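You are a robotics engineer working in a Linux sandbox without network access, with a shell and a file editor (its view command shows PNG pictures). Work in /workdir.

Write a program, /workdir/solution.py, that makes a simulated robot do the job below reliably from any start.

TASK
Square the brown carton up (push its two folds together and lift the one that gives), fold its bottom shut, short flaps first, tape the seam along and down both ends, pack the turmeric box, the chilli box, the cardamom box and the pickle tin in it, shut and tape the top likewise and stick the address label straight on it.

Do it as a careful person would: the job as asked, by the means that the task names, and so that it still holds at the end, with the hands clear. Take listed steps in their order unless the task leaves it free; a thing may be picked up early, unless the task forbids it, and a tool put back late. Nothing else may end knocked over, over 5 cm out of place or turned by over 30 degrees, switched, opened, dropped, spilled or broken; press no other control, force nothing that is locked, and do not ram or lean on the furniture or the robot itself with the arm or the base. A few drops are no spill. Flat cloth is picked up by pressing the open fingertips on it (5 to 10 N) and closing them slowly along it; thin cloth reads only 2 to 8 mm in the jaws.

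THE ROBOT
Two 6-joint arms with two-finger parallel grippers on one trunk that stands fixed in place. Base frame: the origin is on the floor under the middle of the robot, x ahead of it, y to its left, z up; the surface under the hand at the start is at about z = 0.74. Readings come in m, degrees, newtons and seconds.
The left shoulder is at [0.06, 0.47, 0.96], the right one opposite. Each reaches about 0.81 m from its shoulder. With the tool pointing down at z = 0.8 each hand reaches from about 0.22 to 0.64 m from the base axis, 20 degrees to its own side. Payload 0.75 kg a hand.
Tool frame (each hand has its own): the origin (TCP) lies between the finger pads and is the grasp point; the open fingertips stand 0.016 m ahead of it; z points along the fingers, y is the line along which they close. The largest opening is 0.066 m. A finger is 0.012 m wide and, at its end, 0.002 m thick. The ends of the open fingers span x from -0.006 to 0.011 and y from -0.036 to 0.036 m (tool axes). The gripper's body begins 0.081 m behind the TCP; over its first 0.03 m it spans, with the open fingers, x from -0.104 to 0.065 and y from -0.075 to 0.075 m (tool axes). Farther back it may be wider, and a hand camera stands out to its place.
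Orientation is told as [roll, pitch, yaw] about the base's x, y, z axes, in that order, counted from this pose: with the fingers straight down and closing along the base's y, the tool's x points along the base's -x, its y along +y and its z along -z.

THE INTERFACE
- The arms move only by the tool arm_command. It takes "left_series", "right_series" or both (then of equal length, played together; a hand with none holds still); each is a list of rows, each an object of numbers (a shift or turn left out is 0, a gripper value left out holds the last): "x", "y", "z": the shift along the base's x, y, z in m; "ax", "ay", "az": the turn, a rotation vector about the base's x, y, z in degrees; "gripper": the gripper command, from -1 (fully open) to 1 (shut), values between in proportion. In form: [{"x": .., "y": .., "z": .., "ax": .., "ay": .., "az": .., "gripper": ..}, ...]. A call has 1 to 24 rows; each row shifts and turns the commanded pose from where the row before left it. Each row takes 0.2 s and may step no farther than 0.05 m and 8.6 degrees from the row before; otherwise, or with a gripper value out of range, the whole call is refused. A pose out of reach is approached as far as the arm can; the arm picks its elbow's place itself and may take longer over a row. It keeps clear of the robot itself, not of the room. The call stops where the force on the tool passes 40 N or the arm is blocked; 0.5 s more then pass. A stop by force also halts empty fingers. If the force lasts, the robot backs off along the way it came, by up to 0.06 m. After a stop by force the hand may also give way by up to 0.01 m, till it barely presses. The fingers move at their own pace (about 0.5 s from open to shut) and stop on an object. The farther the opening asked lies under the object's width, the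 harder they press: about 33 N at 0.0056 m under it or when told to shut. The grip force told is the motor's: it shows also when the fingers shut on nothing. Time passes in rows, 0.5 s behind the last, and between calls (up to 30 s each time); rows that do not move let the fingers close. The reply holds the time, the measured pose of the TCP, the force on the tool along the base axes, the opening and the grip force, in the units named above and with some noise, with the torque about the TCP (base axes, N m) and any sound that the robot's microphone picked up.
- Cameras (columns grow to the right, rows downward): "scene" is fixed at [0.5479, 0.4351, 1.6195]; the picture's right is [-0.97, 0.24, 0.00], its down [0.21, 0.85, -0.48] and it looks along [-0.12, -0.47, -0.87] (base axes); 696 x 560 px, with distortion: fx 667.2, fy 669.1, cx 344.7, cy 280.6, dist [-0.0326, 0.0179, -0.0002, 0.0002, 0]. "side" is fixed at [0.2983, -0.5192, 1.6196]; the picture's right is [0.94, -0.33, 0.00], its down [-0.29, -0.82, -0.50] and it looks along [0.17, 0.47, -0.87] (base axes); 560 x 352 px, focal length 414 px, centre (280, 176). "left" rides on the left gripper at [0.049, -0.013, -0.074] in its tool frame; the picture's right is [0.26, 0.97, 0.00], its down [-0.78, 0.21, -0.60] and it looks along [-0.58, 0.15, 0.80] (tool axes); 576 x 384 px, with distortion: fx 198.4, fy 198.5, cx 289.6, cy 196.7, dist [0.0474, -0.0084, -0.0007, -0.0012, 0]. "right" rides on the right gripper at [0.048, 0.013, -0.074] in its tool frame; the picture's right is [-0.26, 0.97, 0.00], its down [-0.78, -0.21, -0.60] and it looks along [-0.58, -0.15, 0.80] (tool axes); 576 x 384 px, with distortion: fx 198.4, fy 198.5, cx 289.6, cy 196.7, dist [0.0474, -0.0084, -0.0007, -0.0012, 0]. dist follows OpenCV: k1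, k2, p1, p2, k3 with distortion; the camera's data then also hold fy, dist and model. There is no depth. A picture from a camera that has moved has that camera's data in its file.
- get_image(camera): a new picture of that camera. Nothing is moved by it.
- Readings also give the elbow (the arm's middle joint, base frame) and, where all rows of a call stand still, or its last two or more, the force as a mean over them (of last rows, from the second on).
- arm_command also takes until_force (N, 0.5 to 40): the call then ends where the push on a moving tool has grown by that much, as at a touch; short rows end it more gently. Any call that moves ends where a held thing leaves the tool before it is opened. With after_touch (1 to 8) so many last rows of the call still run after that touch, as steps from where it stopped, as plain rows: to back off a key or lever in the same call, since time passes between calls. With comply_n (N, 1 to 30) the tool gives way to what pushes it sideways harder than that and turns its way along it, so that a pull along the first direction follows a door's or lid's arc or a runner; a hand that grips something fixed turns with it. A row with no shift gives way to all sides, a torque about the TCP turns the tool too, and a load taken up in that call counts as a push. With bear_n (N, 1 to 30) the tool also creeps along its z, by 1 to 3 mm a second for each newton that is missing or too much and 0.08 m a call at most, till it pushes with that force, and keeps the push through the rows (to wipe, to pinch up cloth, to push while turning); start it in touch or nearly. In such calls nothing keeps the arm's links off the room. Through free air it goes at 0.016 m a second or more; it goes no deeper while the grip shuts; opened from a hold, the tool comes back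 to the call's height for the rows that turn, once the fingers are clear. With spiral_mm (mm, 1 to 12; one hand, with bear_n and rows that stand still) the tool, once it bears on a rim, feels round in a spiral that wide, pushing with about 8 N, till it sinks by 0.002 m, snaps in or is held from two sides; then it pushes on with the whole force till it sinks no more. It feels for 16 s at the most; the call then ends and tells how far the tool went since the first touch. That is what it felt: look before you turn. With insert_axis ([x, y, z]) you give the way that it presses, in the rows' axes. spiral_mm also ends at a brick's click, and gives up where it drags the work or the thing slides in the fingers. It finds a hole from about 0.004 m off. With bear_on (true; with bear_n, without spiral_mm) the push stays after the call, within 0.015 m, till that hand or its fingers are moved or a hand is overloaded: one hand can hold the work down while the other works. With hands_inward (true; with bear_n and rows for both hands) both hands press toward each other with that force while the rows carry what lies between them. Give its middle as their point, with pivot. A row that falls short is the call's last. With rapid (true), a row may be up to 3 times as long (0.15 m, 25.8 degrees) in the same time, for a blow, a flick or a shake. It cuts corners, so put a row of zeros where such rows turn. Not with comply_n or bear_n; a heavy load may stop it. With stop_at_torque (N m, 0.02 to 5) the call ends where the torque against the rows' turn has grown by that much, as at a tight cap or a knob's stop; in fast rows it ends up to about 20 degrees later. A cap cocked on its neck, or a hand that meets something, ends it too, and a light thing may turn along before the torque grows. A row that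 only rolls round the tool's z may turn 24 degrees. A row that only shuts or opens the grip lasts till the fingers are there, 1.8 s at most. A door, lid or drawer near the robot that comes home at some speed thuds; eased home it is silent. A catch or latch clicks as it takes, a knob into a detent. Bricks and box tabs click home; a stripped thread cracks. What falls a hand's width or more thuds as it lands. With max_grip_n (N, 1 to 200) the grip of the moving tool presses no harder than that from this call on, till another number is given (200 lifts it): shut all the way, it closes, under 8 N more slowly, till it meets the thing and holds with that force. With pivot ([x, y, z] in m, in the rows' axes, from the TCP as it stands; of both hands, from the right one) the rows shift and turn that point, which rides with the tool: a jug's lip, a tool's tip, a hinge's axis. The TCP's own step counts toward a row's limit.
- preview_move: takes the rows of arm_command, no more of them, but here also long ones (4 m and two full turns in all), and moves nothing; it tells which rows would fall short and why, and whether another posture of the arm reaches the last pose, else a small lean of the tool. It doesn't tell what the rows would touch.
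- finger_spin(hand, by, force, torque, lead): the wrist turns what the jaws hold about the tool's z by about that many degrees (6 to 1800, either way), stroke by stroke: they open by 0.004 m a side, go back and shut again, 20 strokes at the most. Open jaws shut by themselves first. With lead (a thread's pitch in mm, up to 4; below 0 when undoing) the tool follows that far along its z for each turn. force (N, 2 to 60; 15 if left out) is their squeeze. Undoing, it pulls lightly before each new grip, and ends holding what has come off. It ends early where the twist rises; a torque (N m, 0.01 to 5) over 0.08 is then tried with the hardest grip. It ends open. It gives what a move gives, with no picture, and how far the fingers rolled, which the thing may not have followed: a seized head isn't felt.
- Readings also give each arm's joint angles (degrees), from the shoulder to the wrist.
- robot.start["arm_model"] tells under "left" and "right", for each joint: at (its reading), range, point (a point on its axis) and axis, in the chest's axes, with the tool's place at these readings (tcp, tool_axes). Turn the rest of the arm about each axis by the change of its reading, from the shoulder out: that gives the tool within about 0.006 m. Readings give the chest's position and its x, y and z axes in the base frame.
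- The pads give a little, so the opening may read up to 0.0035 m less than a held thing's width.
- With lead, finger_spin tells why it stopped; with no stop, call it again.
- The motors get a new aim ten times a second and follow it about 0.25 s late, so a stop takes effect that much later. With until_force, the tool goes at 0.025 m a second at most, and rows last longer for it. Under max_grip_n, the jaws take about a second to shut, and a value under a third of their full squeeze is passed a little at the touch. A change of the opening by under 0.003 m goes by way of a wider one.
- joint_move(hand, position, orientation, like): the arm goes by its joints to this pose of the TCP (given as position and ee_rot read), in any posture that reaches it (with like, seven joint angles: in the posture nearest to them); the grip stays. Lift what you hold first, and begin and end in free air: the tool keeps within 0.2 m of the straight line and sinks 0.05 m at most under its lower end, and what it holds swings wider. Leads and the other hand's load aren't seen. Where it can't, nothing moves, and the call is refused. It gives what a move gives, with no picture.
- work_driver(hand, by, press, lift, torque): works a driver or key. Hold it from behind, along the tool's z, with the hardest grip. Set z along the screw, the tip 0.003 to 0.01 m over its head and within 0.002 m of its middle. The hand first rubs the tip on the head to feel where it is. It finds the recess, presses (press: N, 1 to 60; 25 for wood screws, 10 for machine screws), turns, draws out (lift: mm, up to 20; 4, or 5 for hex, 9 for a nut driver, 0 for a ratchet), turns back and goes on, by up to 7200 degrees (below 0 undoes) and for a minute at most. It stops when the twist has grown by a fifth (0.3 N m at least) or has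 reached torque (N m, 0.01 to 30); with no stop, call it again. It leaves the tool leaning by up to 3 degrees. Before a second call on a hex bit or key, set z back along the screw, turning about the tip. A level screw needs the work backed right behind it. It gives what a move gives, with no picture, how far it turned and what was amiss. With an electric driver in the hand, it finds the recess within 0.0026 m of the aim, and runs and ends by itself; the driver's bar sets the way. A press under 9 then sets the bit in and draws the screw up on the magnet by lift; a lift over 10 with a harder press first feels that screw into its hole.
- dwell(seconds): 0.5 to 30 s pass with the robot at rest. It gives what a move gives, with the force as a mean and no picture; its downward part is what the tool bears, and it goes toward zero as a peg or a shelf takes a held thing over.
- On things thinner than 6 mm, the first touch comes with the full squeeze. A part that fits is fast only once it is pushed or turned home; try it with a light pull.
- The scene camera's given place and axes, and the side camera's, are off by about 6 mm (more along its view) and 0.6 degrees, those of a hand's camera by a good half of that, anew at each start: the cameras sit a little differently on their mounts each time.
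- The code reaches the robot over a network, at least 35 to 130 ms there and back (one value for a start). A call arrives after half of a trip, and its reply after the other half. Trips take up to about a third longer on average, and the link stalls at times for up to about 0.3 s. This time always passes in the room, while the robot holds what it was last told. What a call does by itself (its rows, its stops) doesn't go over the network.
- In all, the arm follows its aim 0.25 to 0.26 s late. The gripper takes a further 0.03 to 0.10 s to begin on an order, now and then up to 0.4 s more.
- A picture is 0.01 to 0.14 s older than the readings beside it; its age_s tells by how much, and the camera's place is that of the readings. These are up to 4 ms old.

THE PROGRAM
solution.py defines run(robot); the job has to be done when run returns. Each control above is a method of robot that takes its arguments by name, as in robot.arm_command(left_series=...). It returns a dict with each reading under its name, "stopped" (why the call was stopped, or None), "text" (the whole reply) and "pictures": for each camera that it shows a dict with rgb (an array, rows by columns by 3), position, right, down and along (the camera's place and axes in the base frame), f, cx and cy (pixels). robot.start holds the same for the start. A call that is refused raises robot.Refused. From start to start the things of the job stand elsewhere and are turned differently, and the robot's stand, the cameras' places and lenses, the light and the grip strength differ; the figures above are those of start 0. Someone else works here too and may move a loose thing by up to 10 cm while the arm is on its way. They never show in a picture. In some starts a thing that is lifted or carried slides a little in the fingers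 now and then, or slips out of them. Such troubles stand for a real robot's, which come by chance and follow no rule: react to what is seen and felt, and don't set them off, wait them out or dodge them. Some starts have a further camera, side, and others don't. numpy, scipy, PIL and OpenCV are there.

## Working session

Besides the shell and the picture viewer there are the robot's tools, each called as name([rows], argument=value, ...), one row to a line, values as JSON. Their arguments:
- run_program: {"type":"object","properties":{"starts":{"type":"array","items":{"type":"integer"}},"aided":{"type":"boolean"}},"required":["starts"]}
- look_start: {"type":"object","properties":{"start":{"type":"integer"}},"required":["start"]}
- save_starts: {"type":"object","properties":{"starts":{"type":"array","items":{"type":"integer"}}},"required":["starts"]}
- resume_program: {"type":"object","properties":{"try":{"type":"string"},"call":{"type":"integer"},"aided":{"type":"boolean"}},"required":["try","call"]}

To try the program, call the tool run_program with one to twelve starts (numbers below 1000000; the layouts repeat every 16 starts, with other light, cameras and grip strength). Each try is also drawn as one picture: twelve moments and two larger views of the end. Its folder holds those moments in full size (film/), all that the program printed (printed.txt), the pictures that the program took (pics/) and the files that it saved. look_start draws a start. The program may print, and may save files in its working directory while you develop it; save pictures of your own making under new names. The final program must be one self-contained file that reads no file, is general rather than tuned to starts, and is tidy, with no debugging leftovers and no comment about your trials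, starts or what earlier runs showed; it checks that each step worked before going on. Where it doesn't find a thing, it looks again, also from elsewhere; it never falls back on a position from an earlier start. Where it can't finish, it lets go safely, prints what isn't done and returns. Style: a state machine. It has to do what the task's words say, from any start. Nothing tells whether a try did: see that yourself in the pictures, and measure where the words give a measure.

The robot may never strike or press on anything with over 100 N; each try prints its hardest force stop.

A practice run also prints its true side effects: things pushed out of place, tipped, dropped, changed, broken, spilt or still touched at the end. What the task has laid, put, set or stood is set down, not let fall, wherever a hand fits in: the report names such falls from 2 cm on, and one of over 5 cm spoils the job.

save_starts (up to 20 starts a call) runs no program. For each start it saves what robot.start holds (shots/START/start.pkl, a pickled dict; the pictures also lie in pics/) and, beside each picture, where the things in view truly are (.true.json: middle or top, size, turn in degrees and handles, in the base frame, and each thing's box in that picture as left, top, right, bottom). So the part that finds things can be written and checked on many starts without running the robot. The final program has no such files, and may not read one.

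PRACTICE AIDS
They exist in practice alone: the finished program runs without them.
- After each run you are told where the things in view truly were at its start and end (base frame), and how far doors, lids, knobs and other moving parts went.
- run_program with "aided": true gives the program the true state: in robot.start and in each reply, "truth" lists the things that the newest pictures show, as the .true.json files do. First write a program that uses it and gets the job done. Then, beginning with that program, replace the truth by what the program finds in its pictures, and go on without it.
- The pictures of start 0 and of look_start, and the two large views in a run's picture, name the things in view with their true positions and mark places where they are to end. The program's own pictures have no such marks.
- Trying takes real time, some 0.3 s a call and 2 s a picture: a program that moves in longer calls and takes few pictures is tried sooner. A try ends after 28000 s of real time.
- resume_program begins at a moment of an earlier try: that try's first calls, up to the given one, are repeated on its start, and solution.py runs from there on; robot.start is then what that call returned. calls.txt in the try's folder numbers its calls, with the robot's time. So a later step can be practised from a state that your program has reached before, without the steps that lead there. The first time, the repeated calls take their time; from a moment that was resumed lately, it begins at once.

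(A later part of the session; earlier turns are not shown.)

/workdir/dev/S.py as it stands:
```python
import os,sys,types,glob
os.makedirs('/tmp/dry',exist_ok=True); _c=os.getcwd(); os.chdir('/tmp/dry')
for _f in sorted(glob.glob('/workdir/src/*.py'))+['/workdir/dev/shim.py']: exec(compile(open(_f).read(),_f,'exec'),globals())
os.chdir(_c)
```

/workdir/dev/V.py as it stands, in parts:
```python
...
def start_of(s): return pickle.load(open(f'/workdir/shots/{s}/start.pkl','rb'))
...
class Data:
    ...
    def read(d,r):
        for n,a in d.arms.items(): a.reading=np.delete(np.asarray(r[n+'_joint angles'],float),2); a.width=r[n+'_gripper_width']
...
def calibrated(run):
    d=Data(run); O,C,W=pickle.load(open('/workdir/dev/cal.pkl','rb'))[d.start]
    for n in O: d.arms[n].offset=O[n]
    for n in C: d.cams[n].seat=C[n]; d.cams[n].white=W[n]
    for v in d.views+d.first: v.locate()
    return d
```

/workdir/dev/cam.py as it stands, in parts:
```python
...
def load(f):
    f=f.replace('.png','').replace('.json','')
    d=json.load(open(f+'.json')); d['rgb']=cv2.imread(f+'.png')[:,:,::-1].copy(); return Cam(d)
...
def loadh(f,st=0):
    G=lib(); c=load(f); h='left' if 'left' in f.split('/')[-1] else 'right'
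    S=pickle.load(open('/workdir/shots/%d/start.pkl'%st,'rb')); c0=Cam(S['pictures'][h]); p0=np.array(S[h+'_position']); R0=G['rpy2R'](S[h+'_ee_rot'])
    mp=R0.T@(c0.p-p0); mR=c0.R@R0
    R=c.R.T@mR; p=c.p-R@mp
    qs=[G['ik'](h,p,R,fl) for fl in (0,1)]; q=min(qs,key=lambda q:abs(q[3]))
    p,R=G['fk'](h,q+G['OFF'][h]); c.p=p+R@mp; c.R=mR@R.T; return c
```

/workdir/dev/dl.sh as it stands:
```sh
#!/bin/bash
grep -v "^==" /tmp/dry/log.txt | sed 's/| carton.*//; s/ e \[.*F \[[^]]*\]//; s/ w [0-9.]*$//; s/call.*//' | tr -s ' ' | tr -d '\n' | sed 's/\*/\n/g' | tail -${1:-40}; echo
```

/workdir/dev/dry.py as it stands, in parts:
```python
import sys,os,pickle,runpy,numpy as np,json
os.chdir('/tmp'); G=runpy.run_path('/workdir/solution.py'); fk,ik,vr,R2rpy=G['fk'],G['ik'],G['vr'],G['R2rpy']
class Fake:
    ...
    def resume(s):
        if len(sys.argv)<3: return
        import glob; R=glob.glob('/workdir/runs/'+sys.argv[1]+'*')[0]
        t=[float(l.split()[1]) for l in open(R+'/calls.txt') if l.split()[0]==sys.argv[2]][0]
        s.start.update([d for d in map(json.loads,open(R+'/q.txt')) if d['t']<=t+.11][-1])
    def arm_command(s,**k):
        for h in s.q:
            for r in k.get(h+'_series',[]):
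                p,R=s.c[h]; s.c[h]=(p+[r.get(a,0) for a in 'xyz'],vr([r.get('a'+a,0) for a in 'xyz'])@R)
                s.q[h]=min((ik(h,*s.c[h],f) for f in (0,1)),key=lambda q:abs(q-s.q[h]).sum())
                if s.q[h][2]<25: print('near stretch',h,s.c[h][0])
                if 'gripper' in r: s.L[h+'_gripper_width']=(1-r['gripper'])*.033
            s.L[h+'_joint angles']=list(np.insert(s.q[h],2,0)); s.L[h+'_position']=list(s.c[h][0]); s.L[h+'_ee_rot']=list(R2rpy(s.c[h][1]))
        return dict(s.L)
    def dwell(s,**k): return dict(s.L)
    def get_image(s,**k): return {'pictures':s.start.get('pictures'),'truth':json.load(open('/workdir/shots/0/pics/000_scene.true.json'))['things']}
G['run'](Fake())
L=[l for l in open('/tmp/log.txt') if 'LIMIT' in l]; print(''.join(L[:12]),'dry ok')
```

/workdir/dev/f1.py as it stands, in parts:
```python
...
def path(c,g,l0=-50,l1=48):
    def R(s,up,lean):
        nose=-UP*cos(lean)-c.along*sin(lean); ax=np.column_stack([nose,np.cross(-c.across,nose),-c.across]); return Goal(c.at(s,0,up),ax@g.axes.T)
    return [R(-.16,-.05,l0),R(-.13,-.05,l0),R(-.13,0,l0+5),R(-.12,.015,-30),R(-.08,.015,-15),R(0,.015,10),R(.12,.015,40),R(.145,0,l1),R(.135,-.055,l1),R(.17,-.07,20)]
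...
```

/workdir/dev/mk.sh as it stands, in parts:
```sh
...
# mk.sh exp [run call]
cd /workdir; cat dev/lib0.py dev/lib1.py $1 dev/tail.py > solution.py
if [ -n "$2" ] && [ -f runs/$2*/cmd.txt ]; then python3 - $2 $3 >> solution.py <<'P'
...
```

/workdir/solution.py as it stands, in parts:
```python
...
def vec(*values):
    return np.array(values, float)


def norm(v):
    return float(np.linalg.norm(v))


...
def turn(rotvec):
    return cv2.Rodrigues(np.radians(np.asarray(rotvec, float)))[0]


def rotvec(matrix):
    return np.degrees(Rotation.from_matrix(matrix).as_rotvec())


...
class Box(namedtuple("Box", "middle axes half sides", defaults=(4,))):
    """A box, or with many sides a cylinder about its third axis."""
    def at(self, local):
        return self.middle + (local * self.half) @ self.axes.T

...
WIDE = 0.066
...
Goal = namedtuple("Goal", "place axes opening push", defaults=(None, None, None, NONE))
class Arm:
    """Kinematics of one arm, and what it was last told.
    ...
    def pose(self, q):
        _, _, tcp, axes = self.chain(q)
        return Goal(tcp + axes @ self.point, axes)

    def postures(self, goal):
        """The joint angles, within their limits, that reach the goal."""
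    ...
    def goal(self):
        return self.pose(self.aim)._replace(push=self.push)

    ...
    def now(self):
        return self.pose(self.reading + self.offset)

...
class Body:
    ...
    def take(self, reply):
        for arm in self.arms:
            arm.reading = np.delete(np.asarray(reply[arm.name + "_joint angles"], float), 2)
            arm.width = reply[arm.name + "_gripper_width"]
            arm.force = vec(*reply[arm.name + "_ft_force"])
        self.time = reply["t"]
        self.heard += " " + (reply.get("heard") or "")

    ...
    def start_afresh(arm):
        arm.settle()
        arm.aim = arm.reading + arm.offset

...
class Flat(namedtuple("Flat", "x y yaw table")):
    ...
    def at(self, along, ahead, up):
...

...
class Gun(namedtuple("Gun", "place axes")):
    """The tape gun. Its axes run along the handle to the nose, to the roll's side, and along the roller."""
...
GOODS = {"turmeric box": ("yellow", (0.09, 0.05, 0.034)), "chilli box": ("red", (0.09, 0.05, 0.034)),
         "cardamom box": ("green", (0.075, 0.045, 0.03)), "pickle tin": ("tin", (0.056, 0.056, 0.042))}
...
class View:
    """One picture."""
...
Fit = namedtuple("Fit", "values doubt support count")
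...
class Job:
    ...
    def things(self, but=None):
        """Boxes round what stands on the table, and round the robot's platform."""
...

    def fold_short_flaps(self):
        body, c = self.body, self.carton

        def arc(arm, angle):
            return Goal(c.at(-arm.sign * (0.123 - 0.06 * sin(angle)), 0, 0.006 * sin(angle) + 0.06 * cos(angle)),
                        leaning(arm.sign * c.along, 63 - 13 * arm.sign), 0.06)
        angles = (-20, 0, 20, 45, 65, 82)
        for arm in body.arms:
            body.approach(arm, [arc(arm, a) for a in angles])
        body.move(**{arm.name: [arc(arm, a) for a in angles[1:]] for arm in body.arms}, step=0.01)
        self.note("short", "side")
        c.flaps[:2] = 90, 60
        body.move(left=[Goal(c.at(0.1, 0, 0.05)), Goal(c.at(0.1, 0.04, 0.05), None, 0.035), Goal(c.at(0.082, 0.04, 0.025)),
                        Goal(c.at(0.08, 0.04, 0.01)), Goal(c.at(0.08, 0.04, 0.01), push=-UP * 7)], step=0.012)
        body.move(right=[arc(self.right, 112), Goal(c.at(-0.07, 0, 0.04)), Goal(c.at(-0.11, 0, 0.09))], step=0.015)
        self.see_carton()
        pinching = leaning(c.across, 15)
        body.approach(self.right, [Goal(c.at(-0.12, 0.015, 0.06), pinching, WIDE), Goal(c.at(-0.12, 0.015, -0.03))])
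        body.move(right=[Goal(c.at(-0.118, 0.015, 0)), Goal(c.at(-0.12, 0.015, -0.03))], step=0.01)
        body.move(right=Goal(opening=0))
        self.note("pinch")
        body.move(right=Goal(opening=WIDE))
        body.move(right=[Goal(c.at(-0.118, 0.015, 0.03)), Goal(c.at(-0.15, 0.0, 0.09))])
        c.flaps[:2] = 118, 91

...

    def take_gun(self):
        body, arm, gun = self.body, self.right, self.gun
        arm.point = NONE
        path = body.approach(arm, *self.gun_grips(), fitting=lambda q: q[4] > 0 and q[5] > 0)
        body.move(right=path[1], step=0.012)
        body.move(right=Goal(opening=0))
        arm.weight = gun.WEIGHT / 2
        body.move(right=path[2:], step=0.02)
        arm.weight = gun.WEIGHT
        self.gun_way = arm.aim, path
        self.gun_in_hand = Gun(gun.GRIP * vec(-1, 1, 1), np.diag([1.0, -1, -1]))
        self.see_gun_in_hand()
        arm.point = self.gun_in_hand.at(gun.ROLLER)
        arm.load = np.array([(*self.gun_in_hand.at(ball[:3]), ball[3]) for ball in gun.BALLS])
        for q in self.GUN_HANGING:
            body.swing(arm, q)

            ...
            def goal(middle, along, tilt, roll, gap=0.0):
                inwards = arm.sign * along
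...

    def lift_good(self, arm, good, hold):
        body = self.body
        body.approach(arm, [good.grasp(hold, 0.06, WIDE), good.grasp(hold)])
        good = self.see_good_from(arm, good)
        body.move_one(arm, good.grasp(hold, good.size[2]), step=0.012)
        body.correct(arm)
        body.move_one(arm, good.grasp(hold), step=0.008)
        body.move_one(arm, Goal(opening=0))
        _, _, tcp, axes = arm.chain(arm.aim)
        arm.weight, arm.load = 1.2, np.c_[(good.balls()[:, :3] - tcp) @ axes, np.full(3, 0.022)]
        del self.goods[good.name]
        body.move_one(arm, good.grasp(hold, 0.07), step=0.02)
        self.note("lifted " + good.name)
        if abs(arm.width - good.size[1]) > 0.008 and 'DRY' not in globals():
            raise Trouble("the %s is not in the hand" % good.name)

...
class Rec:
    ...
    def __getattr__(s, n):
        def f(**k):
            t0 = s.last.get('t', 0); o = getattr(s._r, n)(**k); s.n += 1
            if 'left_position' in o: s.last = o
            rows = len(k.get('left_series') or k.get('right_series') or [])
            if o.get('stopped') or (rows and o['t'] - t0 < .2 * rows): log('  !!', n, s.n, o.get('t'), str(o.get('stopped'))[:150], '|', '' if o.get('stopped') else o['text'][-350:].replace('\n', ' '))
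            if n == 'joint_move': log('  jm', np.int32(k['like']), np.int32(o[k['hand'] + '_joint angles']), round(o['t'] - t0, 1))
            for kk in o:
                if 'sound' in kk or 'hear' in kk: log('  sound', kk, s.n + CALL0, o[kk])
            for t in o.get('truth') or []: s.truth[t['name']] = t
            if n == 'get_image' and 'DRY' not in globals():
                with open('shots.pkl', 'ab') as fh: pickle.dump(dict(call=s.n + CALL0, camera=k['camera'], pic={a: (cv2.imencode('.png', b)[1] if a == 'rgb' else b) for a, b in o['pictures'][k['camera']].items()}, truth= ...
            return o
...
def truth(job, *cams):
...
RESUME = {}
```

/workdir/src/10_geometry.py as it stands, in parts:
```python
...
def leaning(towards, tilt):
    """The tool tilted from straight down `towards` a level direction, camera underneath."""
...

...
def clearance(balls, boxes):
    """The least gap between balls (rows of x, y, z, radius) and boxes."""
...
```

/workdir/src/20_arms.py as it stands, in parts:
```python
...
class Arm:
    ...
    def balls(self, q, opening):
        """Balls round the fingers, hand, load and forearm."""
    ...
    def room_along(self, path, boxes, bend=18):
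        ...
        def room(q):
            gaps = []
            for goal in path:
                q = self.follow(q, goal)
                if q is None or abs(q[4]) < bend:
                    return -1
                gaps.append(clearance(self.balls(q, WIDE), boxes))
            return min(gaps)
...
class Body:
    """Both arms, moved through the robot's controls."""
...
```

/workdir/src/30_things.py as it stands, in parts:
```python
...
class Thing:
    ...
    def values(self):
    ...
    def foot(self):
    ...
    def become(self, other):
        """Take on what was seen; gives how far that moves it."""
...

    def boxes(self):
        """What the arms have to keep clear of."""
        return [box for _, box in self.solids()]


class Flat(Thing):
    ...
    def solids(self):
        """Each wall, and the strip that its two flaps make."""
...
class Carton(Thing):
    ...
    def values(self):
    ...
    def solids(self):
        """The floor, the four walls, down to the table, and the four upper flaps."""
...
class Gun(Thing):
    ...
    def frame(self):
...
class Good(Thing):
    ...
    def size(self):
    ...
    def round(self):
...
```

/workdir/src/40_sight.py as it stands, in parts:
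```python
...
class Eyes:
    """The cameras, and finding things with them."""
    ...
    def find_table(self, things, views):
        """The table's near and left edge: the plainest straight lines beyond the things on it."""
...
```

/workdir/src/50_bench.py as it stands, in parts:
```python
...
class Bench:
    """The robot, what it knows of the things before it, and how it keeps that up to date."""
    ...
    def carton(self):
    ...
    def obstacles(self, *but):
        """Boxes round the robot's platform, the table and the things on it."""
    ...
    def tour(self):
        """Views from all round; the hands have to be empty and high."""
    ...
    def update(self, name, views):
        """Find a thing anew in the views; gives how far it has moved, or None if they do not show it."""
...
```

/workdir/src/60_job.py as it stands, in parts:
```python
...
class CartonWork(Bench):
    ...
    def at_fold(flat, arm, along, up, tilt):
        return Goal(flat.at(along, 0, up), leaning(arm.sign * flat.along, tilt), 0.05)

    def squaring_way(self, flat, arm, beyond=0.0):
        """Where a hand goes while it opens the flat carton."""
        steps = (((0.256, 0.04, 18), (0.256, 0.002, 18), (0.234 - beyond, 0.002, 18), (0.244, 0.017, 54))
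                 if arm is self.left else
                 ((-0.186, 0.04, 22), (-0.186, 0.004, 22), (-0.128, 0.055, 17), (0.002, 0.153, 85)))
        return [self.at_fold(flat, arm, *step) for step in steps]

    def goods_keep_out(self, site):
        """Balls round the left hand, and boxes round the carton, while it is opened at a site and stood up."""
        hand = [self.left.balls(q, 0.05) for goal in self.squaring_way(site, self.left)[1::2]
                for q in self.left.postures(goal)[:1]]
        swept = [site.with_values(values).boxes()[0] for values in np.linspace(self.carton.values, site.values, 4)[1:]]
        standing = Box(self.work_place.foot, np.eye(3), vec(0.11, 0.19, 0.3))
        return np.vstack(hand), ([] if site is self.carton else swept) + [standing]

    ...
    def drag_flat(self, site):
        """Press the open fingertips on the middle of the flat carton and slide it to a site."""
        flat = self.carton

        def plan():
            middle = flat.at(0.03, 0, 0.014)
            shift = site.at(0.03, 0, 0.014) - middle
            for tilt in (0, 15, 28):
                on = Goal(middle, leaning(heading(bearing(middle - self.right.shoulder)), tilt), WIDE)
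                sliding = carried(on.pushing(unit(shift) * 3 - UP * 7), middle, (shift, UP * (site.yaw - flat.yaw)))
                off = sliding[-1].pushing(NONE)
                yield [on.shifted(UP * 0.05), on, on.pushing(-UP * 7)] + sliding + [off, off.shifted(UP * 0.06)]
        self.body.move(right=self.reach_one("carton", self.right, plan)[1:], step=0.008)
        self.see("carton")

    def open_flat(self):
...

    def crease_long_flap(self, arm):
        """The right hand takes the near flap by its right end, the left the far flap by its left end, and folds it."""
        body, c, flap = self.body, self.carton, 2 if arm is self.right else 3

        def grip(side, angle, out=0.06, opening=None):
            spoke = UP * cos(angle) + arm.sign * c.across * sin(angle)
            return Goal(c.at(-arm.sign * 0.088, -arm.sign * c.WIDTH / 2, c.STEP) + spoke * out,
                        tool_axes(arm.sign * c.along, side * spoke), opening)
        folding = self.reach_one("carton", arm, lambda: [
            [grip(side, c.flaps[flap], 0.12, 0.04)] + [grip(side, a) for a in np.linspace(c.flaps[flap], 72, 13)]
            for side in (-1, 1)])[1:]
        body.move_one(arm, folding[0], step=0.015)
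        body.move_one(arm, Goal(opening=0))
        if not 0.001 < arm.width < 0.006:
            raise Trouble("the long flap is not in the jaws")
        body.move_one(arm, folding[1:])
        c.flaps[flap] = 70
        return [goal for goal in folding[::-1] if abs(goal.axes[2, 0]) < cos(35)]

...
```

View /workdir/start0/pics/000_scene.png

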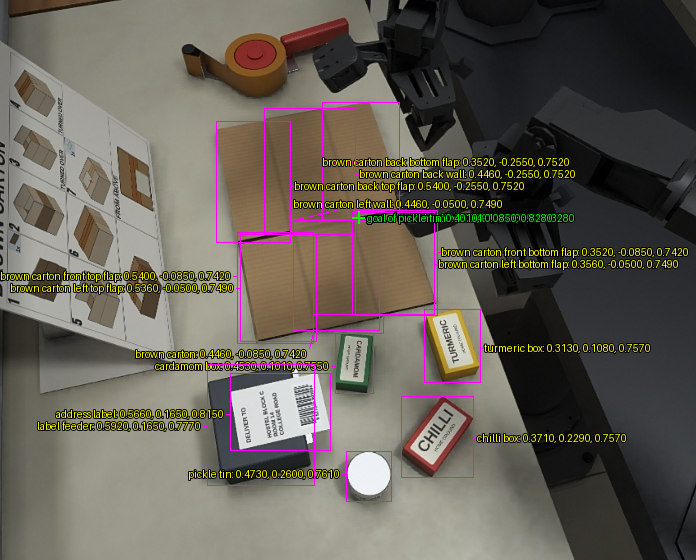

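```bash
cd /workdir && cp dev/shim.py bak/shim_old.py && cat > dev/shim.py <<'EOF'

# ======================= DEV ONLY
import pickle, base64, json, time, traceback, sys, functools
np.set_printoptions(precision=4, suppress=True, linewidth=170)
LOG = open('log.txt', 'w'); CALL0 = 0; JOB = None; STOP = lambda job, name, n: False
def log(*a): print(*a, file=LOG); LOG.flush()
def mm(v): return '(' + ' '.join('%d' % round(x * 1000) for x in v) + ')'
def ii(v): return '[' + ' '.join('%d' % round(x) for x in v) + ']'
class Rec:
    def __init__(s, r): s._r = r; s.start = r.start; s.Refused = r.Refused; s.n = 0; s.truth = {}; s.last = r.start
    def __getattr__(s, n):
        def f(**k):
            t0 = s.last.get('t', 0); o = getattr(s._r, n)(**k); s.n += 1
            if 'left_position' in o: s.last = o
            rows = len(k.get('left_series') or k.get('right_series') or [])
            if o.get('stopped') or (rows and o['t'] - t0 < .2 * rows): log('  !!', n, s.n + CALL0, o.get('t'), str(o.get('stopped'))[:150], '|', '' if o.get('stopped') else o['text'][-350:].replace('\n', ' '))
            if o.get('heard'): log('  heard', s.n + CALL0, str(o['heard'])[:200])
            for t in o.get('truth') or []: s.truth[t['name']] = t
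            if n == 'get_image' and 'DRY' not in globals():
                with open('shots.pkl', 'ab') as fh: pickle.dump(dict(call=s.n + CALL0, camera=k['camera'], pic={a: (cv2.imencode('.png', b)[1] if a == 'rgb' else b) for a, b in o['pictures'][k['camera']].items()}, truth=o.get('truth'), read={a: b for a, b in s.last.items() if 'joint' in a or 'width' in a or a == 't'}), fh)
            return o
        return f
def call(): return JOB.body.robot.n + CALL0
def brief(t):
    return '%s %s yaw %.1f' % (type(t).__name__, mm(t.foot[:2]), t.yaw) + (' corner %.1f flaps %s' % (t.corner, ii(t.flaps)) if isinstance(t, Carton) else '')
def true_text(name):
    th = JOB.body.robot.truth; s = ''
    if name == 'carton':
        for n in sorted(th):
            if 'now' in th[n] and 'carton' in n and ('wall' not in n or 'left' in n) and abs(th[n]['now']) > 2: s += ' %s=%d' % (''.join(w[0] for w in n.split()[2:]), th[n]['now'])
    t = th.get({'carton': 'brown carton', 'gun': 'red tape gun', 'feeder': 'address label'}.get(name, name))
    JOB.body.robot.truth = {}
    return (' | true %s y%s t%s' % (mm(t['centre']), t.get('yaw'), t.get('tilt')) if t else '') + s
def patch(cls, name):
    def deco(f):
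        old = getattr(cls, name)
        @functools.wraps(old)
        def new(self, *a, **k): return f(lambda: old(self, *a, **k), self, *a, **k)
        setattr(cls, name, new)
    return deco
def caller():
    return next((f'{f.name}:{f.lineno}' for f in traceback.extract_stack()[::-1] if f.name not in ('caller', 'new', '_', '<lambda>', 'move', 'move_one', 'move_both', 'reach', 'reach_one', 'reach_both', '<dictcomp>', 'see', 'approach', '<listcomp>')), '')
@patch(Body, 'move')
def _(do, b, left=None, right=None, **k):
    who = caller()
    try: return do()
    finally:
        if not who.startswith('correct'):
            log('   m', call(), who, *['| %s %s e%s F%s w%.1f q5=%d' % (a.name[0], mm(a.now.place), mm(a.now.place - a.goal.place), ii(b.robot.last[a.name + '_ft_force']), a.width * 1000, a.reading[4]) for a, p in zip(b.arms, (left, right)) if p is not None])
@patch(Body, 'approach')
def _(do, b, arm, *a, **k):
    t = b.time; r = do(); log('   a', call(), caller(), arm.name[0], mm(arm.now.place), 'e' + mm(arm.now.place - arm.goal.place), ii(arm.reading), '%.1fs' % (b.time - t)); return r
@patch(Eyes, 'search')
def _(do, e, thing, *a, **k):
    t = time.process_time(); seen, f = do(); e.last = 'sup %.2f n %d doubt %s cpu %.1f' % (f.support, f.count, mm(f.doubt[:2] * 10), time.process_time() - t); e.seen = seen
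    if JOB and not JOB.things: log('  found', getattr(seen, 'name', ''), brief(seen), e.last)
    return seen, f
@patch(Bench, 'update')
def _(do, j, name, views):
    r = do(); log('  see', call(), name, 'NOT SURE' if r is None else 'moved %.1f' % (r * 1000), brief(j.eyes.seen), j.eyes.last, true_text(name)); return r
for _n in ('see_gun_in_hand', 'see_label', 'tape_gaps', 'squaring_site', 'take_label'):
    @patch(Job, _n)
    def _(do, j, *a, _n=_n, **k):
        t = time.process_time(); r = do()
        log('  ' + _n, call(), {'see_gun_in_hand': lambda: (mm(r.at(Gun.ROLLER)), ii(rotvec(r.axes @ np.diag([1, -1, -1])))), 'squaring_site': lambda: (brief(r[0]), [g.name for g in r[1]])}.get(_n, lambda: r)(), 'cpu %.1f' % (time.process_time() - t)); return r
class _U(pickle.Unpickler):
    def find_class(s, m, n): return globals()[n] if n in globals() and not m.startswith(('numpy', 'builtins', 'collections', 'scipy')) else super().find_class(m, n)
class Halt(Exception): pass
SEEN = Counter()
for _n in [n for n in vars(Job) if callable(getattr(Job, n)) and n[0] != '_' and n not in ('park', 'let_go', 'see_gun_in_hand', 'see_label', 'tape_gaps', 'squaring_site', 'take_label')]:
    @patch(Job, _n)
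    def _(do, j, _n=_n):
        global FIRST
        if FIRST: name, FIRST = FIRST, None; return getattr(j, name)
        r = j.body.robot; SEEN[_n] += 1; log('==', _n, 'call', call(), 't', j.body.time, 'cpu %.0f' % time.process_time())
        c = call(); j.body.robot = None; pickle.dump((c, j, {k: v for k, v in r.last.items() if k not in ('pictures', 'truth')}, _n), open('ck_%d.pkl' % c, 'wb')); j.body.robot = r
        if STOP(j, _n, SEEN[_n]): raise Halt
        try: return do()
        except Exception as e: log('  XX', repr(e), [f'{f.name}:{f.lineno}' for f in traceback.extract_tb(e.__traceback__) if f.name not in ('new', '_', '<lambda>')]); raise
        finally:
            if _n == 'find_things': log('  table', mm(j.table), [a.offset.round(1) for a in j.arms], *['\n    %s %s' % (n, brief(t)) for n, t in j.things.items()])
FIRST = None; _run, _Job = run, Job
def run(robot):
    global CALL0, JOB, FIRST
    import io, types
    m = types.ModuleType(__name__); m.__dict__.update(globals()); sys.modules.setdefault(__name__, m); sys.modules[__name__].__dict__.update(globals())
    robot = Rec(robot)
    if 'left_position' not in robot.start: robot.start = robot.last = robot.dwell(seconds=.5)
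    if robot.start['t'] > 1:
        q = lambda d: vec(*d['left_joint angles'], *d['right_joint angles'], d['t'] / 10)
        CALL0, JOB, _, FIRST = min((_U(io.BytesIO(base64.b64decode(v))).load() for v in RESUME), key=lambda a: norm(q(a[2]) - q(robot.start)))
        JOB.body.robot = robot; JOB.body.take(robot.start)
        for a in JOB.arms: a.__dict__ = dict(Arm(a.name).__dict__, **a.__dict__)
        robot.start = dict(robot.start, pictures={}); JOB.__dict__ = dict(Job(robot).__dict__, **JOB.__dict__)
    else: JOB = Job(robot)
    Job.__new__ = lambda *a: JOB; Job.__init__ = lambda *a: None
    try: _run(robot)
    except Halt: print('halted')
    log('== END call', call(), 't', JOB.body.time)
EOF
cat > dev/dry2.py <<'EOF'
"""dry run of solution.py on a kinematic fake: dry2.py START [START...] or run:call"""
import sys,os,pickle,numpy as np,json,glob,types,traceback,time
arg=sys.argv[1]; D='/tmp/dry/'+arg.replace(':','_'); os.makedirs(D,exist_ok=True); os.chdir(D)
M=types.ModuleType('solution'); sys.modules['solution']=M; M.DRY=True; exec(compile(open('/workdir/solution.py').read(),'/workdir/solution.py','exec'),M.__dict__)
ST=int(arg.split(':')[0].split('start')[-1])
class Fake:
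    class Refused(Exception): pass
    def __init__(s):
        s.start=pickle.load(open('/workdir/shots/%d/start.pkl'%(ST%32),'rb'))
        if ':' in arg:
            r,c=arg.split(':'); s.start.update(M._U(open(f'/workdir/runs/{r}/ck_{c}.pkl','rb')).load()[2])
        s.L=dict(s.start); s.A={h:M.Arm(h) for h in ('left','right')}; s.q={h:np.delete(s.start[h+'_joint angles'],2) for h in s.A}
        for a in s.A.values(): a.point=np.zeros(3); a.LOW=a.LOW-4; a.HIGH=a.HIGH+4
        s.c={h:s.A[h].pose(s.q[h]) for h in s.A}
    def arm_command(s,**k):
        names=[f.name for f in traceback.extract_stack()]
        for h,a in s.A.items():
            for r in k.get(h+'_series',[]):
                s.c[h]=M.Goal(s.c[h].place+[r.get(x,0) for x in 'xyz'],M.turn([r.get('a'+x,0) for x in 'xyz'])@s.c[h].axes)
                P=a.postures(s.c[h])
                if not P: M.log('  !! fake: out of reach',h,M.ii(s.q[h]))
                s.q[h]=min(P or [s.q[h]],key=lambda q:abs(q-s.q[h]).sum())
                if 'gripper' in r:
                    w=round((1-r['gripper'])*.033,4)
                    if w==0:
                        f=sys._getframe()
                        while f and f.f_code.co_name!='lift_good': f=f.f_back
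                        w=f.f_locals['good'].size[1] if f else .0217 if 'take_gun' in names else .0024 if 'crease_long_flap' in names else .0065 if 'fold_short_flaps' in names else 0
                    s.L[h+'_gripper_width']=w
            s.L[h+'_joint angles']=list(np.insert(s.q[h],2,0))
        s.L['t']=round(s.L['t']+.2*len(k.get('left_series') or k.get('right_series'))+.8,1); s.L['stopped']=None
        return dict(s.L)
    def joint_move(s,hand,like,**k):
        s.q[hand]=np.delete(like,2); s.c[hand]=s.A[hand].pose(s.q[hand]); s.L[hand+'_joint angles']=like; s.L['t']+=2; return dict(s.L)
    def dwell(s,**k): return dict(s.L)
    def get_image(s,**k): s.pics=getattr(s,'pics',0)+1; return {'pictures':s.start.get('pictures')}
exec(open('/workdir/dev/mock.py').read(),M.__dict__); M.ST=ST
F=Fake(); M.run(F); print(arg,'dry ok, t',F.L['t'],'pics',F.pics,'cpu %.0f'%time.process_time(), dict(M.SEEN))
EOF
cat > dev/mock.py <<'EOF'
def _survey(j):
    j.tour(); j.things, j.table, off = _U(open('/workdir/dev/layouts.pkl','rb')).load()[ST % 16]
    if ST >= 16: rng = np.random.default_rng(ST); off = [rng.normal(size=6) * a.OFFSET_SPREAD * .9 for a in j.arms]
    for a, o in zip(j.arms, off): a.offset = o; j.body.start_afresh(a)
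Bench.survey = _survey
def _search(e, thing, views, others=()):
    e.last = ''; e.seen = replace(thing); return e.seen, Fit(thing.values, np.zeros(3), 1, 100)
Eyes.search = _search
fit = lambda build, start, *a, **k: Fit(np.array(start, float) + (vec(0,0,0,0,-8,0) if len(start) == 6 else 0), np.zeros(3), 1, 100)
View.deeper_brown = lambda v, p, o: np.ones(len(p))
EOF
cat > dev/b.sh <<'EOF'
#!/bin/bash
# b.sh 'python tail' [run_dir:call ...] : builds solution.py = src + shim + tail (+ embedded checkpoints)
cd /workdir; X=$1; shift; cat src/*.py dev/shim.py > solution.py; if [ -f "$X" ]; then cat $X; else echo "$X"; fi >> solution.py
python3 - "$@" >> solution.py <<'P'
import sys,base64
print('RESUME =',[base64.b64encode(open('/workdir/runs/%s/ck_%s.pkl'%tuple(a.split(':')),'rb').read()).decode() for a in sys.argv[1:]])
P
python3 -m py_compile solution.py
EOF
cat > dev/dry.sh <<'EOF'
#!/bin/bash
cd /workdir; export OMP_NUM_THREADS=1 OPENBLAS_NUM_THREADS=1; printf '%s\n' "$@" | xargs -P2 -I{} sh -c 'python3 dev/dry2.py {} 2>&1 | uniq | head -${H:-4} | sed "s/^/{}: /" | cut -c1-330'
EOF
chmod +x dev/*.sh; cat dev/k4.py
```

```text
exec(open('/workdir/dev/V.py').read())
CAL={}
for s in range(12):
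    d=Data('050_start%d'%s); T=true_things(s); t=d.T['red tape gun']; T['gun']=Gun(*t['handles'][0][:2],t['yaw'],.74); e=d.eyes; V=d.first+d.views; t0=time.time()
    if len(sys.argv)>1: V=[v for v in V if v.camera.name!='side']; del e.cameras['side']
    e.balance(V,e.grid(((.34,.6),(-.7,.35)),.74)); w0={n:c.white for n,c in e.cameras.items()}
    g=e.guesses(Flat(0,0,0,.74),V)[0]; df=lambda a,b,p=180:'%.0f %.0f %.0f'%((a.x-b.x)*1e3,(a.y-b.y)*1e3,wrap(a.yaw-b.yaw,p))
    (flat,),f=e.calibrate([g],V,(.06,.04,.02,.01,.005)); print(s,'guess',df(g,flat),'cal',df(flat,T['flat']),'%.2f'%f.support,end=' | ')
    th=[flat]
    for n in ['feeder','gun']+list(GOODS):
        t,f=e.search(replace(T[n],x=0,y=0,yaw=0,table=flat.table),V,[b for x in th for b in x.boxes()]); th.append(t); print(n[:3],df(t,T[n]),'%.2f %d'%(f.support,f.count),end=' | ')
    th,f=e.calibrate(th,V,(.006,.004,.003)); print('%.2f'%f.support,int(time.time()-t0))
    CAL[s]=({n:a.offset for n,a in d.arms.items()},{n:c.seat for n,c in d.cams.items()},{n:c.white for n,c in d.cams.items()}); pickle.dump([(type(t).__name__,t.__dict__) for t in th],open('/tmp/th%d.pkl'%s,'wb'))
if len(sys.argv)<2: pickle.dump(CAL,open('dev/cal.pkl','wb'))
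```

```bash
cd /workdir && cat > dev/l1.py <<'EOF'
exec(open('/workdir/dev/V.py').read())
L={}
for s in range(12):
    d=calibrated('050_start%d'%s); th=[globals()[n](**k) for n,k in pickle.load(open('/tmp/th%d.pkl'%s,'rb'))]
    L[s]=(dict(zip(['carton','feeder','gun',*GOODS],th)), d.eyes.find_table(th,d.views), [a.offset for a in d.body.arms])
    print(s,mm(L[s][1]),*[brief(t)[:30].replace('yaw ','') for t in th])
pickle.dump(L,open('/workdir/dev/layouts.pkl','wb'))
EOF
python3 dev/l1.py && dev/b.sh '' && time H=12 dev/dry.sh 0 1
```

```text
0 (740 256 432) Flat (455 -205) -0.4 Feeder (577 163) -0.4 Gun (371 -539) 10.0 Good (324 108) 89.5 Good (383 229) 37.6 Good (464 100) 69.3 Good (486 260) 0.0
1 (739 300 333) Flat (459 -346) -1.7 Feeder (578 44) 2.0 Gun (510 -619) 9.4 Good (380 229) -30.7 Good (388 76) 30.6 Good (537 227) 149.5 Good (385 -43) 0.0
2 (739 300 329) Flat (499 -303) -0.1 Feeder (619 67) -0.0 Gun (417 -639) 10.5 Good (353 -5) 166.1 Good (402 150) 23.3 Good (504 22) 100.0 Good (514 213) 0.0
3 (741 248 478) Flat (513 -129) -0.1 Feeder (546 222) -2.0 Gun (419 -519) 20.6 Good (324 112) 148.5 Good (385 313) 89.2 Good (419 181) 88.2 Good (625 346) 0.0
4 (739 348 382) Flat (507 -304) -3.6 Feeder (658 149) 26.7 Gun (528 -657) 28.3 Good (447 21) 173.6 Good (438 159) 25.3 Good (548 29) 81.8 Good (509 294) 0.0
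5 (740 300 329) Flat (516 -336) -8.3 Feeder (620 62) -0.5 Gun (414 -641) 9.7 Good (417 -17) 92.8 Good (363 140) 37.5 Good (502 104) 17.4 Good (580 197) 0.0
6 (739 296 483) Flat (475 -194) 8.1 Feeder (598 292) 12.0 Gun (394 -499) 10.2 Good (378 142) 131.4 Good (401 305) 102.6 Good (528 137) 35.3 Good (502 311) 0.0
7 (739 304 331) Flat (483 -325) -11.3 Feeder (582 165) -17.8 Gun (479 -646) -2.7 Good (399 243) 103.2 Good (376 132) 26.7 Good (403 26) 28.6 Good (561 -14) 0.0
8 (742 244 327) Flat (467 -329) -6.8 Feeder (572 24) -10.6 Gun (490 -645) -1.6 Good (328 49) 20.5 Good (323 175) 78.1 Good (463 -13) 114.7 Good (483 162) 0.0
9 (740 252 283) Flat (489 -353) 2.6 Feeder (584 1) -1.9 Gun (427 -698) 17.3 Good (333 6) 98.9 Good (368 203) 130.5 Good (465 -6) 124.6 Good (494 93) 0.0
10 (742 248 377) Flat (412 -285) 10.1 Feeder (621 107) -22.7 Gun (414 -624) 20.5 Good (323 41) 46.9 Good (363 285) 94.1 Good (481 56) 121.3 Good (339 173) 0.0
11 (741 244 432) Flat (442 -201) 0.2 Feeder (561 169) 0.2 Gun (362 -537) 10.4 Good (280 104) 94.3 Good (460 160) 55.4 Good (465 301) 7.7 Good (362 320) 0.0
1: Trouble in make_room: there is no room to open the carton.
1: Not done: square the carton; shut and tape the bottom; pack the goods; shut and tape the top; stick the label on straight.
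1: 1 dry ok, t 84.2 pics 54 cpu 4 {'find_things': 1, 'make_room': 9, 'recover': 8}
0: Trouble in make_room: there is no room to open the carton.
0: Not done: square the carton; shut and tape the bottom; pack the goods; shut and tape the top; stick the label on straight.
0: 0 dry ok, t 84.0 pics 54 cpu 5 {'find_things': 1, 'make_room': 9, 'recover': 8}
real	0m5.500s
user	0m9.269s
sys	0m0.168s
```

```bash
cd /workdir && cat > dev/J.py <<'EOF'
exec(open('/workdir/dev/V.py').read())
def job_of(s):
    class R: start=start_of(s); Refused=Exception
    global JOB
    JOB=j=Job(Rec(R)); j.things,j.table,off=_U(open('/workdir/dev/layouts.pkl','rb')).load()[s%16]
    for a,o in zip(j.arms,off): a.offset=o; a.aim=Body.REST
    return j
EOF
cat > /tmp/t.py <<'EOF'
exec(open('/workdir/dev/J.py').read())
j=job_of(0); site=j.carton; fixed=j.obstacles("carton","table",*GOODS)
rim = np.array([(*site.at(along, ahead, 0.02), 0) for along in np.linspace(-0.17, 0.24, 15) for ahead in (0, 0.1365)])
print(clearance(rim,fixed))
for a in j.arms:
    for g in j.squaring_way(site,a):
        print(a.name,g.place,[(ii(q),[round(clearance(a.balls(q,WIDE),[b]),3) for b in fixed]) for q in a.postures(g)])
EOF
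python3 /tmp/t.py; sed -n '/def square_up/,/def shift/p' bak/src_048/*job*.py | head -70
```

```text
0.04178128354492627
left [0.4566 0.0511 0.7797] [('[42 48 68 17 53 -58]', [0.219, 0.039, 0.041, 0.517, 0.434]), ('[42 48 68 -163 -53 122]', [0.219, 0.039, 0.041, 0.517, 0.434])]
left [0.4566 0.0511 0.7417] [('[42 52 68 18 49 -59]', [0.213, 0.036, 0.031, 0.509, 0.426]), ('[42 52 68 -162 -49 121]', [0.213, 0.036, 0.031, 0.509, 0.426])]
left [0.4565 0.0291 0.7417] [('[43 55 62 17 52 -56]', [0.212, 0.04, 0.044, 0.488, 0.404]), ('[43 55 62 -163 -52 124]', [0.212, 0.04, 0.044, 0.488, 0.404])]
left [0.4565 0.0391 0.7567] [('[33 51 86 83 43 -123]', [0.212, -0.008, 0.013, 0.554, 0.464]), ('[33 51 86 -97 -43 57]', [0.212, -0.008, 0.013, 0.554, 0.464])]
right [ 0.4534 -0.3909  0.7797] [('[0 27 110 31 47 -112]', [0.214, 0.474, 0.457, 0.07, 0.018]), ('[0 27 110 -149 -47 68]', [0.214, 0.474, 0.457, 0.07, 0.018])]
right [ 0.4534 -0.3909  0.7437] [('[0 32 110 34 43 -116]', [0.209, 0.467, 0.45, 0.042, -0.006]), ('[0 32 110 -146 -43 64]', [0.209, 0.467, 0.45, 0.042, -0.006])]
right [ 0.4538 -0.3329  0.7947] [('[11 25 108 23 46 -95]', [0.22, 0.409, 0.393, 0.129, 0.073]), ('[11 25 108 -157 -46 85]', [0.22, 0.409, 0.393, 0.129, 0.073])]
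right [ 0.4548 -0.2029  0.8927] [('[8 37 109 94 81 -146]', [0.221, 0.339, 0.321, 0.129, 0.083]), ('[8 37 109 -86 -81 34]', [0.221, 0.339, 0.321, 0.129, 0.083])]
    def square_up(self):
        """Push the folds together till the carton buckles, lift the right one, and stand the carton on its top."""
        body, flat = self.body, self.flat

        def left(along, up, tilt):
            return Goal(flat.at(along, 0, up), leaning(-flat.along, tilt), 0.05)

        def right(along, up, tilt):
            return Goal(flat.at(along, 0, up), leaning(flat.along, tilt), 0.05)

        def span():
            return norm(self.left.now.place - self.right.now.place)
        body.approach(self.left, [left(0.256, 0.04, 18), left(0.256, 0.002, 18)])
        body.approach(self.right, [right(-0.186, 0.04, 22), right(-0.186, 0.004, 22)])
        body.move(left=[left(0.256, 0.002, 18), left(0.244, 0.002, 18)], right=right(-0.186, 0.004, 22), step=0.008)
        body.move(right=right(-0.148, 0.006, 22), step=0.004)
        shut = span()
        self.note("push")
        body.move(left=left(0.236, 0.017, 52), right=right(-0.128, 0.055, 17), step=0.003)
        self.note(("lift", shut - span()), "side")
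        for more in (0.006, 0.014, 0.022):
            body.move(left=left(0.238 - more / 2, 0.018, 54 + more * 200), right=right(-0.128 + more, 0.075, 25), step=0.004)
            self.note(("more", shut - span()), "side")
            if shut - span() > 0.007:
                break
        else:
            raise Trouble("the carton did not open")
        arc = [right(push - radius * cos(angle), 0.003 + radius * sin(angle), 0.75 * angle) for angle, radius, push in
               ((45, 0.161, 0.016), (60, 0.158, 0.008), (75, 0.154, 0.004), (90, 0.15, 0.002))]
        body.move(left=left(0.244, 0.02, 54), right=arc, step=0.01)
        self.note("90", "side")
        lifts = (10, 20, 30, 45)
        body.move(left=[left(0.244 * cos(a), 0.033 + 0.244 * sin(a), min(53 + 1.2 * a, 85)) for a in lifts],
                  right=[right(0.002, 0.153, min(70 + a / 2, 85)) for a in lifts], step=0.012)
        middle = (self.left.goal.place + self.right.goal.place) / 2
        line = unit(self.left.goal.place - middle)
        body.move(left=Goal(middle + line * 0.083), right=Goal(middle - line * 0.083))
        self.note("sq", "side")
        high = vec(0.43, -0.15, self.table + 0.23)
        body.move(**{arm.name: carried(arm.goal, middle, (high - middle, -UP * flat.yaw), (NONE, LEFT * 90))
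                     for arm in body.arms})
        lines = [heading(a) for a in np.linspace(90 - np.degrees(np.arcsin(line[2])), 118, 6)]
        body.move(left=[Goal(high + d * 0.083) for d in lines], right=[Goal(high - d * 0.083) for d in lines], step=0.01)
        low, line = high - UP * 0.083, lines[-1]
        body.move(left=Goal(low + line * 0.083), right=Goal(low - line * 0.083), step=0.015)
        self.note("down", "side")
        body.move(left=Goal(low + line * 0.15), right=Goal(low - line * 0.15), step=0.004)
        body.move(left=self.left.back(0.03), right=self.right.back(0.03))

    def shift_carton(self, x, y, yaw):
```

```bash
cd /workdir && python3 - <<'EOF'
import re
def sub(f,a,b):
    s=open(f).read(); assert s.count(a)==1,(f,a,s.count(a)); open(f,'w').write(s.replace(a,b))
open('/workdir/dev/ed.py','w').write('''import glob
def sub(a,b):
    hits=[(f,open(f).read()) for f in glob.glob('/workdir/src/*.py')]; hits=[(f,s) for f,s in hits if a in s]
    assert len(hits)==1 and hits[0][1].count(a)==1,(a,[(f,s.count(a)) for f,s in hits]); f,s=hits[0]; open(f,'w').write(s.replace(a,b))
def redef(name,new):
    """replace a whole def (with its decorators) by new text"""
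    import ast
    found=[]
    for f in glob.glob('/workdir/src/*.py'):
        s=open(f).read()
        for top in ast.parse(s).body:
            for n,full in [(top,getattr(top,'name',''))]+[(m,top.name+'.'+getattr(m,'name','')) for m in (top.body if isinstance(top,ast.ClassDef) else [])]:
                if full==name or full.endswith('.'+name): found.append((f,s,n))
    assert len(found)==1,(name,len(found)); f,s,n=found[0]; L=s.split('\\n'); a=min([n.lineno]+[d.lineno for d in n.decorator_list])-1
    new=new.strip('\\n'); L[a:n.end_lineno+(0 if new else 1)]=new.split('\\n') if new else []; open(f,'w').write('\\n'.join(L))
''')
EOF
python3 - <<'EOF'
exec(open('/workdir/dev/ed.py').read())
sub("gaps.append(clearance(self.balls(q, WIDE), boxes))","gaps.append(clearance(self.balls(q, path[0].opening or WIDE), boxes))")
sub("return Goal(flat.at(along, 0, up), leaning(arm.sign * flat.along, tilt), 0.05)","return Goal(flat.at(along, -0.01, up), leaning(arm.sign * flat.along, tilt), 0.05)")
redef('squaring_way','''
    def squaring_way(self, flat, arm, beyond=0.0):
        """Where a hand goes while it opens the flat carton."""
        left = (0.256, 0.04, 18), (0.256, 0.002, 18), (0.234 - beyond, 0.002, 18), (0.24, 0.01, 36), (0.244, 0.017, 54)
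        right = (-0.186, 0.04, 22), (-0.186, 0.004, 22), (-0.128, 0.055, 17), (-0.071, 0.14, 45), (0.002, 0.153, 85)
        return [self.at_fold(flat, arm, *step) for step in (left if arm is self.left else right)]
''')
sub("self.squaring_way(site, self.left)[1::2]","self.squaring_way(site, self.left)[1::3]")
redef('Gun.boxes','''
    def boxes(self):
        nose = Box(self.frame.at((0.17, -0.012, 0)), self.frame.axes, vec(0.08, 0.033, 0.029))
        return [box for _, box in self.solids()[1:3]] + [nose]
''')
EOF
dev/b.sh '' && time H=12 dev/dry.sh 0 1
```

```text
0: Not done: square the carton; shut and tape the bottom; pack the goods; shut and tape the top; stick the label on straight.
0: 0 dry ok, t 264.8 pics 177 cpu 3 {'find_things': 1, 'make_room': 20}
1: Not done: square the carton; shut and tape the bottom; pack the goods; shut and tape the top; stick the label on straight.
1: 1 dry ok, t 325.0 pics 172 cpu 6 {'find_things': 1, 'make_room': 20}
real	0m5.933s
user	0m8.856s
sys	0m0.349s
```

```bash
cd /workdir && sed -n 9,26p /tmp/dry/0/log.txt | cut -c1-200
```

```text
    pickle tin Good (486 260) yaw 0.0
== make_room call 38 t 66.0 cpu 1
  squaring_site 38 ('Flat (435 -205) yaw -0.4', ['cardamom box']) cpu 0.2
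   a 41 lift_good:1206 l (464 98 807) e(1 -1 -12) [41 49 59 3 76 114] 6.0s
  see 44 cardamom box moved 0.0 Good (464 100) yaw 69.3  
   m 45 lift_good:1210 | l (460 101 768) e(-3 3 -16) F[-1 0 0] w66.0 q5=71
   m 48 lift_good:1212 | l (459 102 733) e(-4 4 -16) F[-1 0 0] w66.0 q5=68
   m 49 lift_good:1213 | l (459 102 733) e(-4 4 -16) F[-1 0 0] w45.0 q5=68
   m 50 lift_good:1219 | l (467 96 820) e(3 -3 6) F[-1 0 0] w45.0 q5=75
   a 53 put_down:1224 l (303 289 796) e(-3 4 -3) [35 10 131 3 43 108] 4.4s
   m 54 put_down:1225 | l (298 293 735) e(-7 7 -11) F[-1 0 0] w45.0 q5=32
   m 55 put_down:1228 | l (298 293 735) e(-8 8 -12) F[-1 0 0] w66.0 q5=32
   m 56 put_down:1229 | l (307 286 814) e(1 1 0) F[-1 0 0] w66.0 q5=46
== make_room call 56 t 88.6 cpu 2
  squaring_site 56 ('Flat (435 -205) yaw -0.4', []) cpu 0.0
   a 60 drag_flat:1367 r (456 -174 793) e(1 1 -10) [38 40 79 -3 64 3] 5.6s
  see 64 carton moved 0.0 Flat (455 -205) yaw -0.4  
   m 65 drag_flat:1367 | r (440 -174 818) e(5 1 4) F[-1 0 0] w66.0 q5=63
```

```bash
cd /workdir && python3 - <<'EOF'
exec(open('/workdir/dev/ed.py').read())
sub('''plan)[1:], step=0.008)
        self.see("carton")''','''plan)[1:], step=0.008)
        flat.become(site)
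        self.see("carton")''')
s=open('dev/dry2.py').read()
s=s.replace("s.q[h]=min(P or [s.q[h]],key=lambda q:abs(q-s.q[h]).sum())","c=min(P or [s.q[h]],key=lambda q:abs(q-s.q[h]).sum()); s.q[h]=np.clip(s.q[h],c-a.FRICTION,c+a.FRICTION)")
open('dev/dry2.py','w').write(s)
EOF
dev/b.sh '' && time H=3 dev/dry.sh 0 1 2 3 4 5 6 7 8 9 10 11
```

```text
0: Trouble in tape: the roller slid off the edge.
0: The job is done.
0: 0 dry ok, t 781.6 pics 197 cpu 10 {'find_things': 1, 'make_room': 3, 'square_up': 1, 'place_carton': 4, 'shut': 2, 'tape': 2, 'recover': 2, 'check_tape': 2, 'turn': 1, 'pack': 8, 'label': 1}
1: Trouble in tape: the roller slid off the edge.
1: The job is done.
1: 1 dry ok, t 804.8 pics 200 cpu 10 {'find_things': 1, 'make_room': 4, 'square_up': 1, 'place_carton': 4, 'shut': 2, 'tape': 2, 'recover': 2, 'check_tape': 2, 'turn': 1, 'pack': 8, 'label': 1}
2: Trouble in tape: the roller slid off the edge.
2: The job is done.
2: 2 dry ok, t 827.0 pics 203 cpu 11 {'find_things': 1, 'make_room': 4, 'square_up': 1, 'place_carton': 4, 'shut': 2, 'tape': 2, 'recover': 2, 'check_tape': 2, 'turn': 1, 'pack': 9, 'label': 1}
3: Trouble in tape: the roller slid off the edge.
3: The job is done.
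3: 3 dry ok, t 830.0 pics 203 cpu 12 {'find_things': 1, 'make_room': 4, 'square_up': 1, 'place_carton': 4, 'shut': 2, 'tape': 2, 'recover': 2, 'check_tape': 2, 'turn': 1, 'pack': 9, 'label': 1}
4: Trouble in shut: the left arm has no way to the carton.
4: Not done: shut and tape the bottom; pack the goods; shut and tape the top; stick the label on straight.
4: 4 dry ok, t 704.0 pics 192 cpu 8 {'find_things': 1, 'make_room': 4, 'square_up': 1, 'place_carton': 8, 'shut': 7, 'recover': 7}
5: Trouble in tape: the roller slid off the edge.
5: The job is done.
5: 5 dry ok, t 810.0 pics 200 cpu 10 {'find_things': 1, 'make_room': 3, 'square_up': 1, 'place_carton': 4, 'shut': 2, 'tape': 2, 'recover': 2, 'check_tape': 2, 'turn': 1, 'pack': 9, 'label': 1}
6: Trouble in tape: the roller slid off the edge.
6: The job is done.
6: 6 dry ok, t 798.0 pics 200 cpu 11 {'find_things': 1, 'make_room': 3, 'square_up': 1, 'place_carton': 4, 'shut': 2, 'tape': 2, 'recover': 2, 'check_tape': 2, 'turn': 1, 'pack': 9, 'label': 1}
7: Trouble in make_room: the pickle tin cannot be moved out of the way.
7: Not done: square the carton; shut and tape the bottom; pack the goods; shut and tape the top; stick the label on straight.
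7: 7 dry ok, t 106.6 pics 57 cpu 8 {'find_things': 1, 'make_room': 10, 'recover': 8}
9: Trouble in tape: the roller slid off the edge.
9: The job is done.
9: 9 dry ok, t 793.8 pics 200 cpu 11 {'find_things': 1, 'make_room': 4, 'square_up': 1, 'place_carton': 4, 'shut': 2, 'tape': 2, 'recover': 2, 'check_tape': 2, 'turn': 1, 'pack': 8, 'label': 1}
8: Trouble in tape: the roller slid off the edge.
8: The job is done.
8: 8 dry ok, t 823.4 pics 203 cpu 11 {'find_things': 1, 'make_room': 4, 'square_up': 1, 'place_carton': 4, 'shut': 2, 'tape': 2, 'recover': 2, 'check_tape': 2, 'turn': 1, 'pack': 9, 'label': 1}
10: Trouble in tape: the roller slid off the edge.
10: The job is done.
10: 10 dry ok, t 783.2 pics 200 cpu 10 {'find_things': 1, 'make_room': 3, 'square_up': 1, 'place_carton': 4, 'shut': 2, 'tape': 2, 'recover': 2, 'check_tape': 2, 'turn': 1, 'pack': 9, 'label': 1}
11: Trouble in tape: the roller slid off the edge.
11: Trouble in label: a move leads out of reach.
11: Not done: stick the label on straight.
real	1m5.217s
user	2m2.538s
sys	0m2.054s
```

```bash
cd /workdir && echo "Arm.strain = lambda a, q: np.zeros(6)" >> dev/mock.py && dev/b.sh "STOP = lambda j, n, k: n == 'shut' or (n == 'recover' and k > 1)"
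```

```text
(no output)
```

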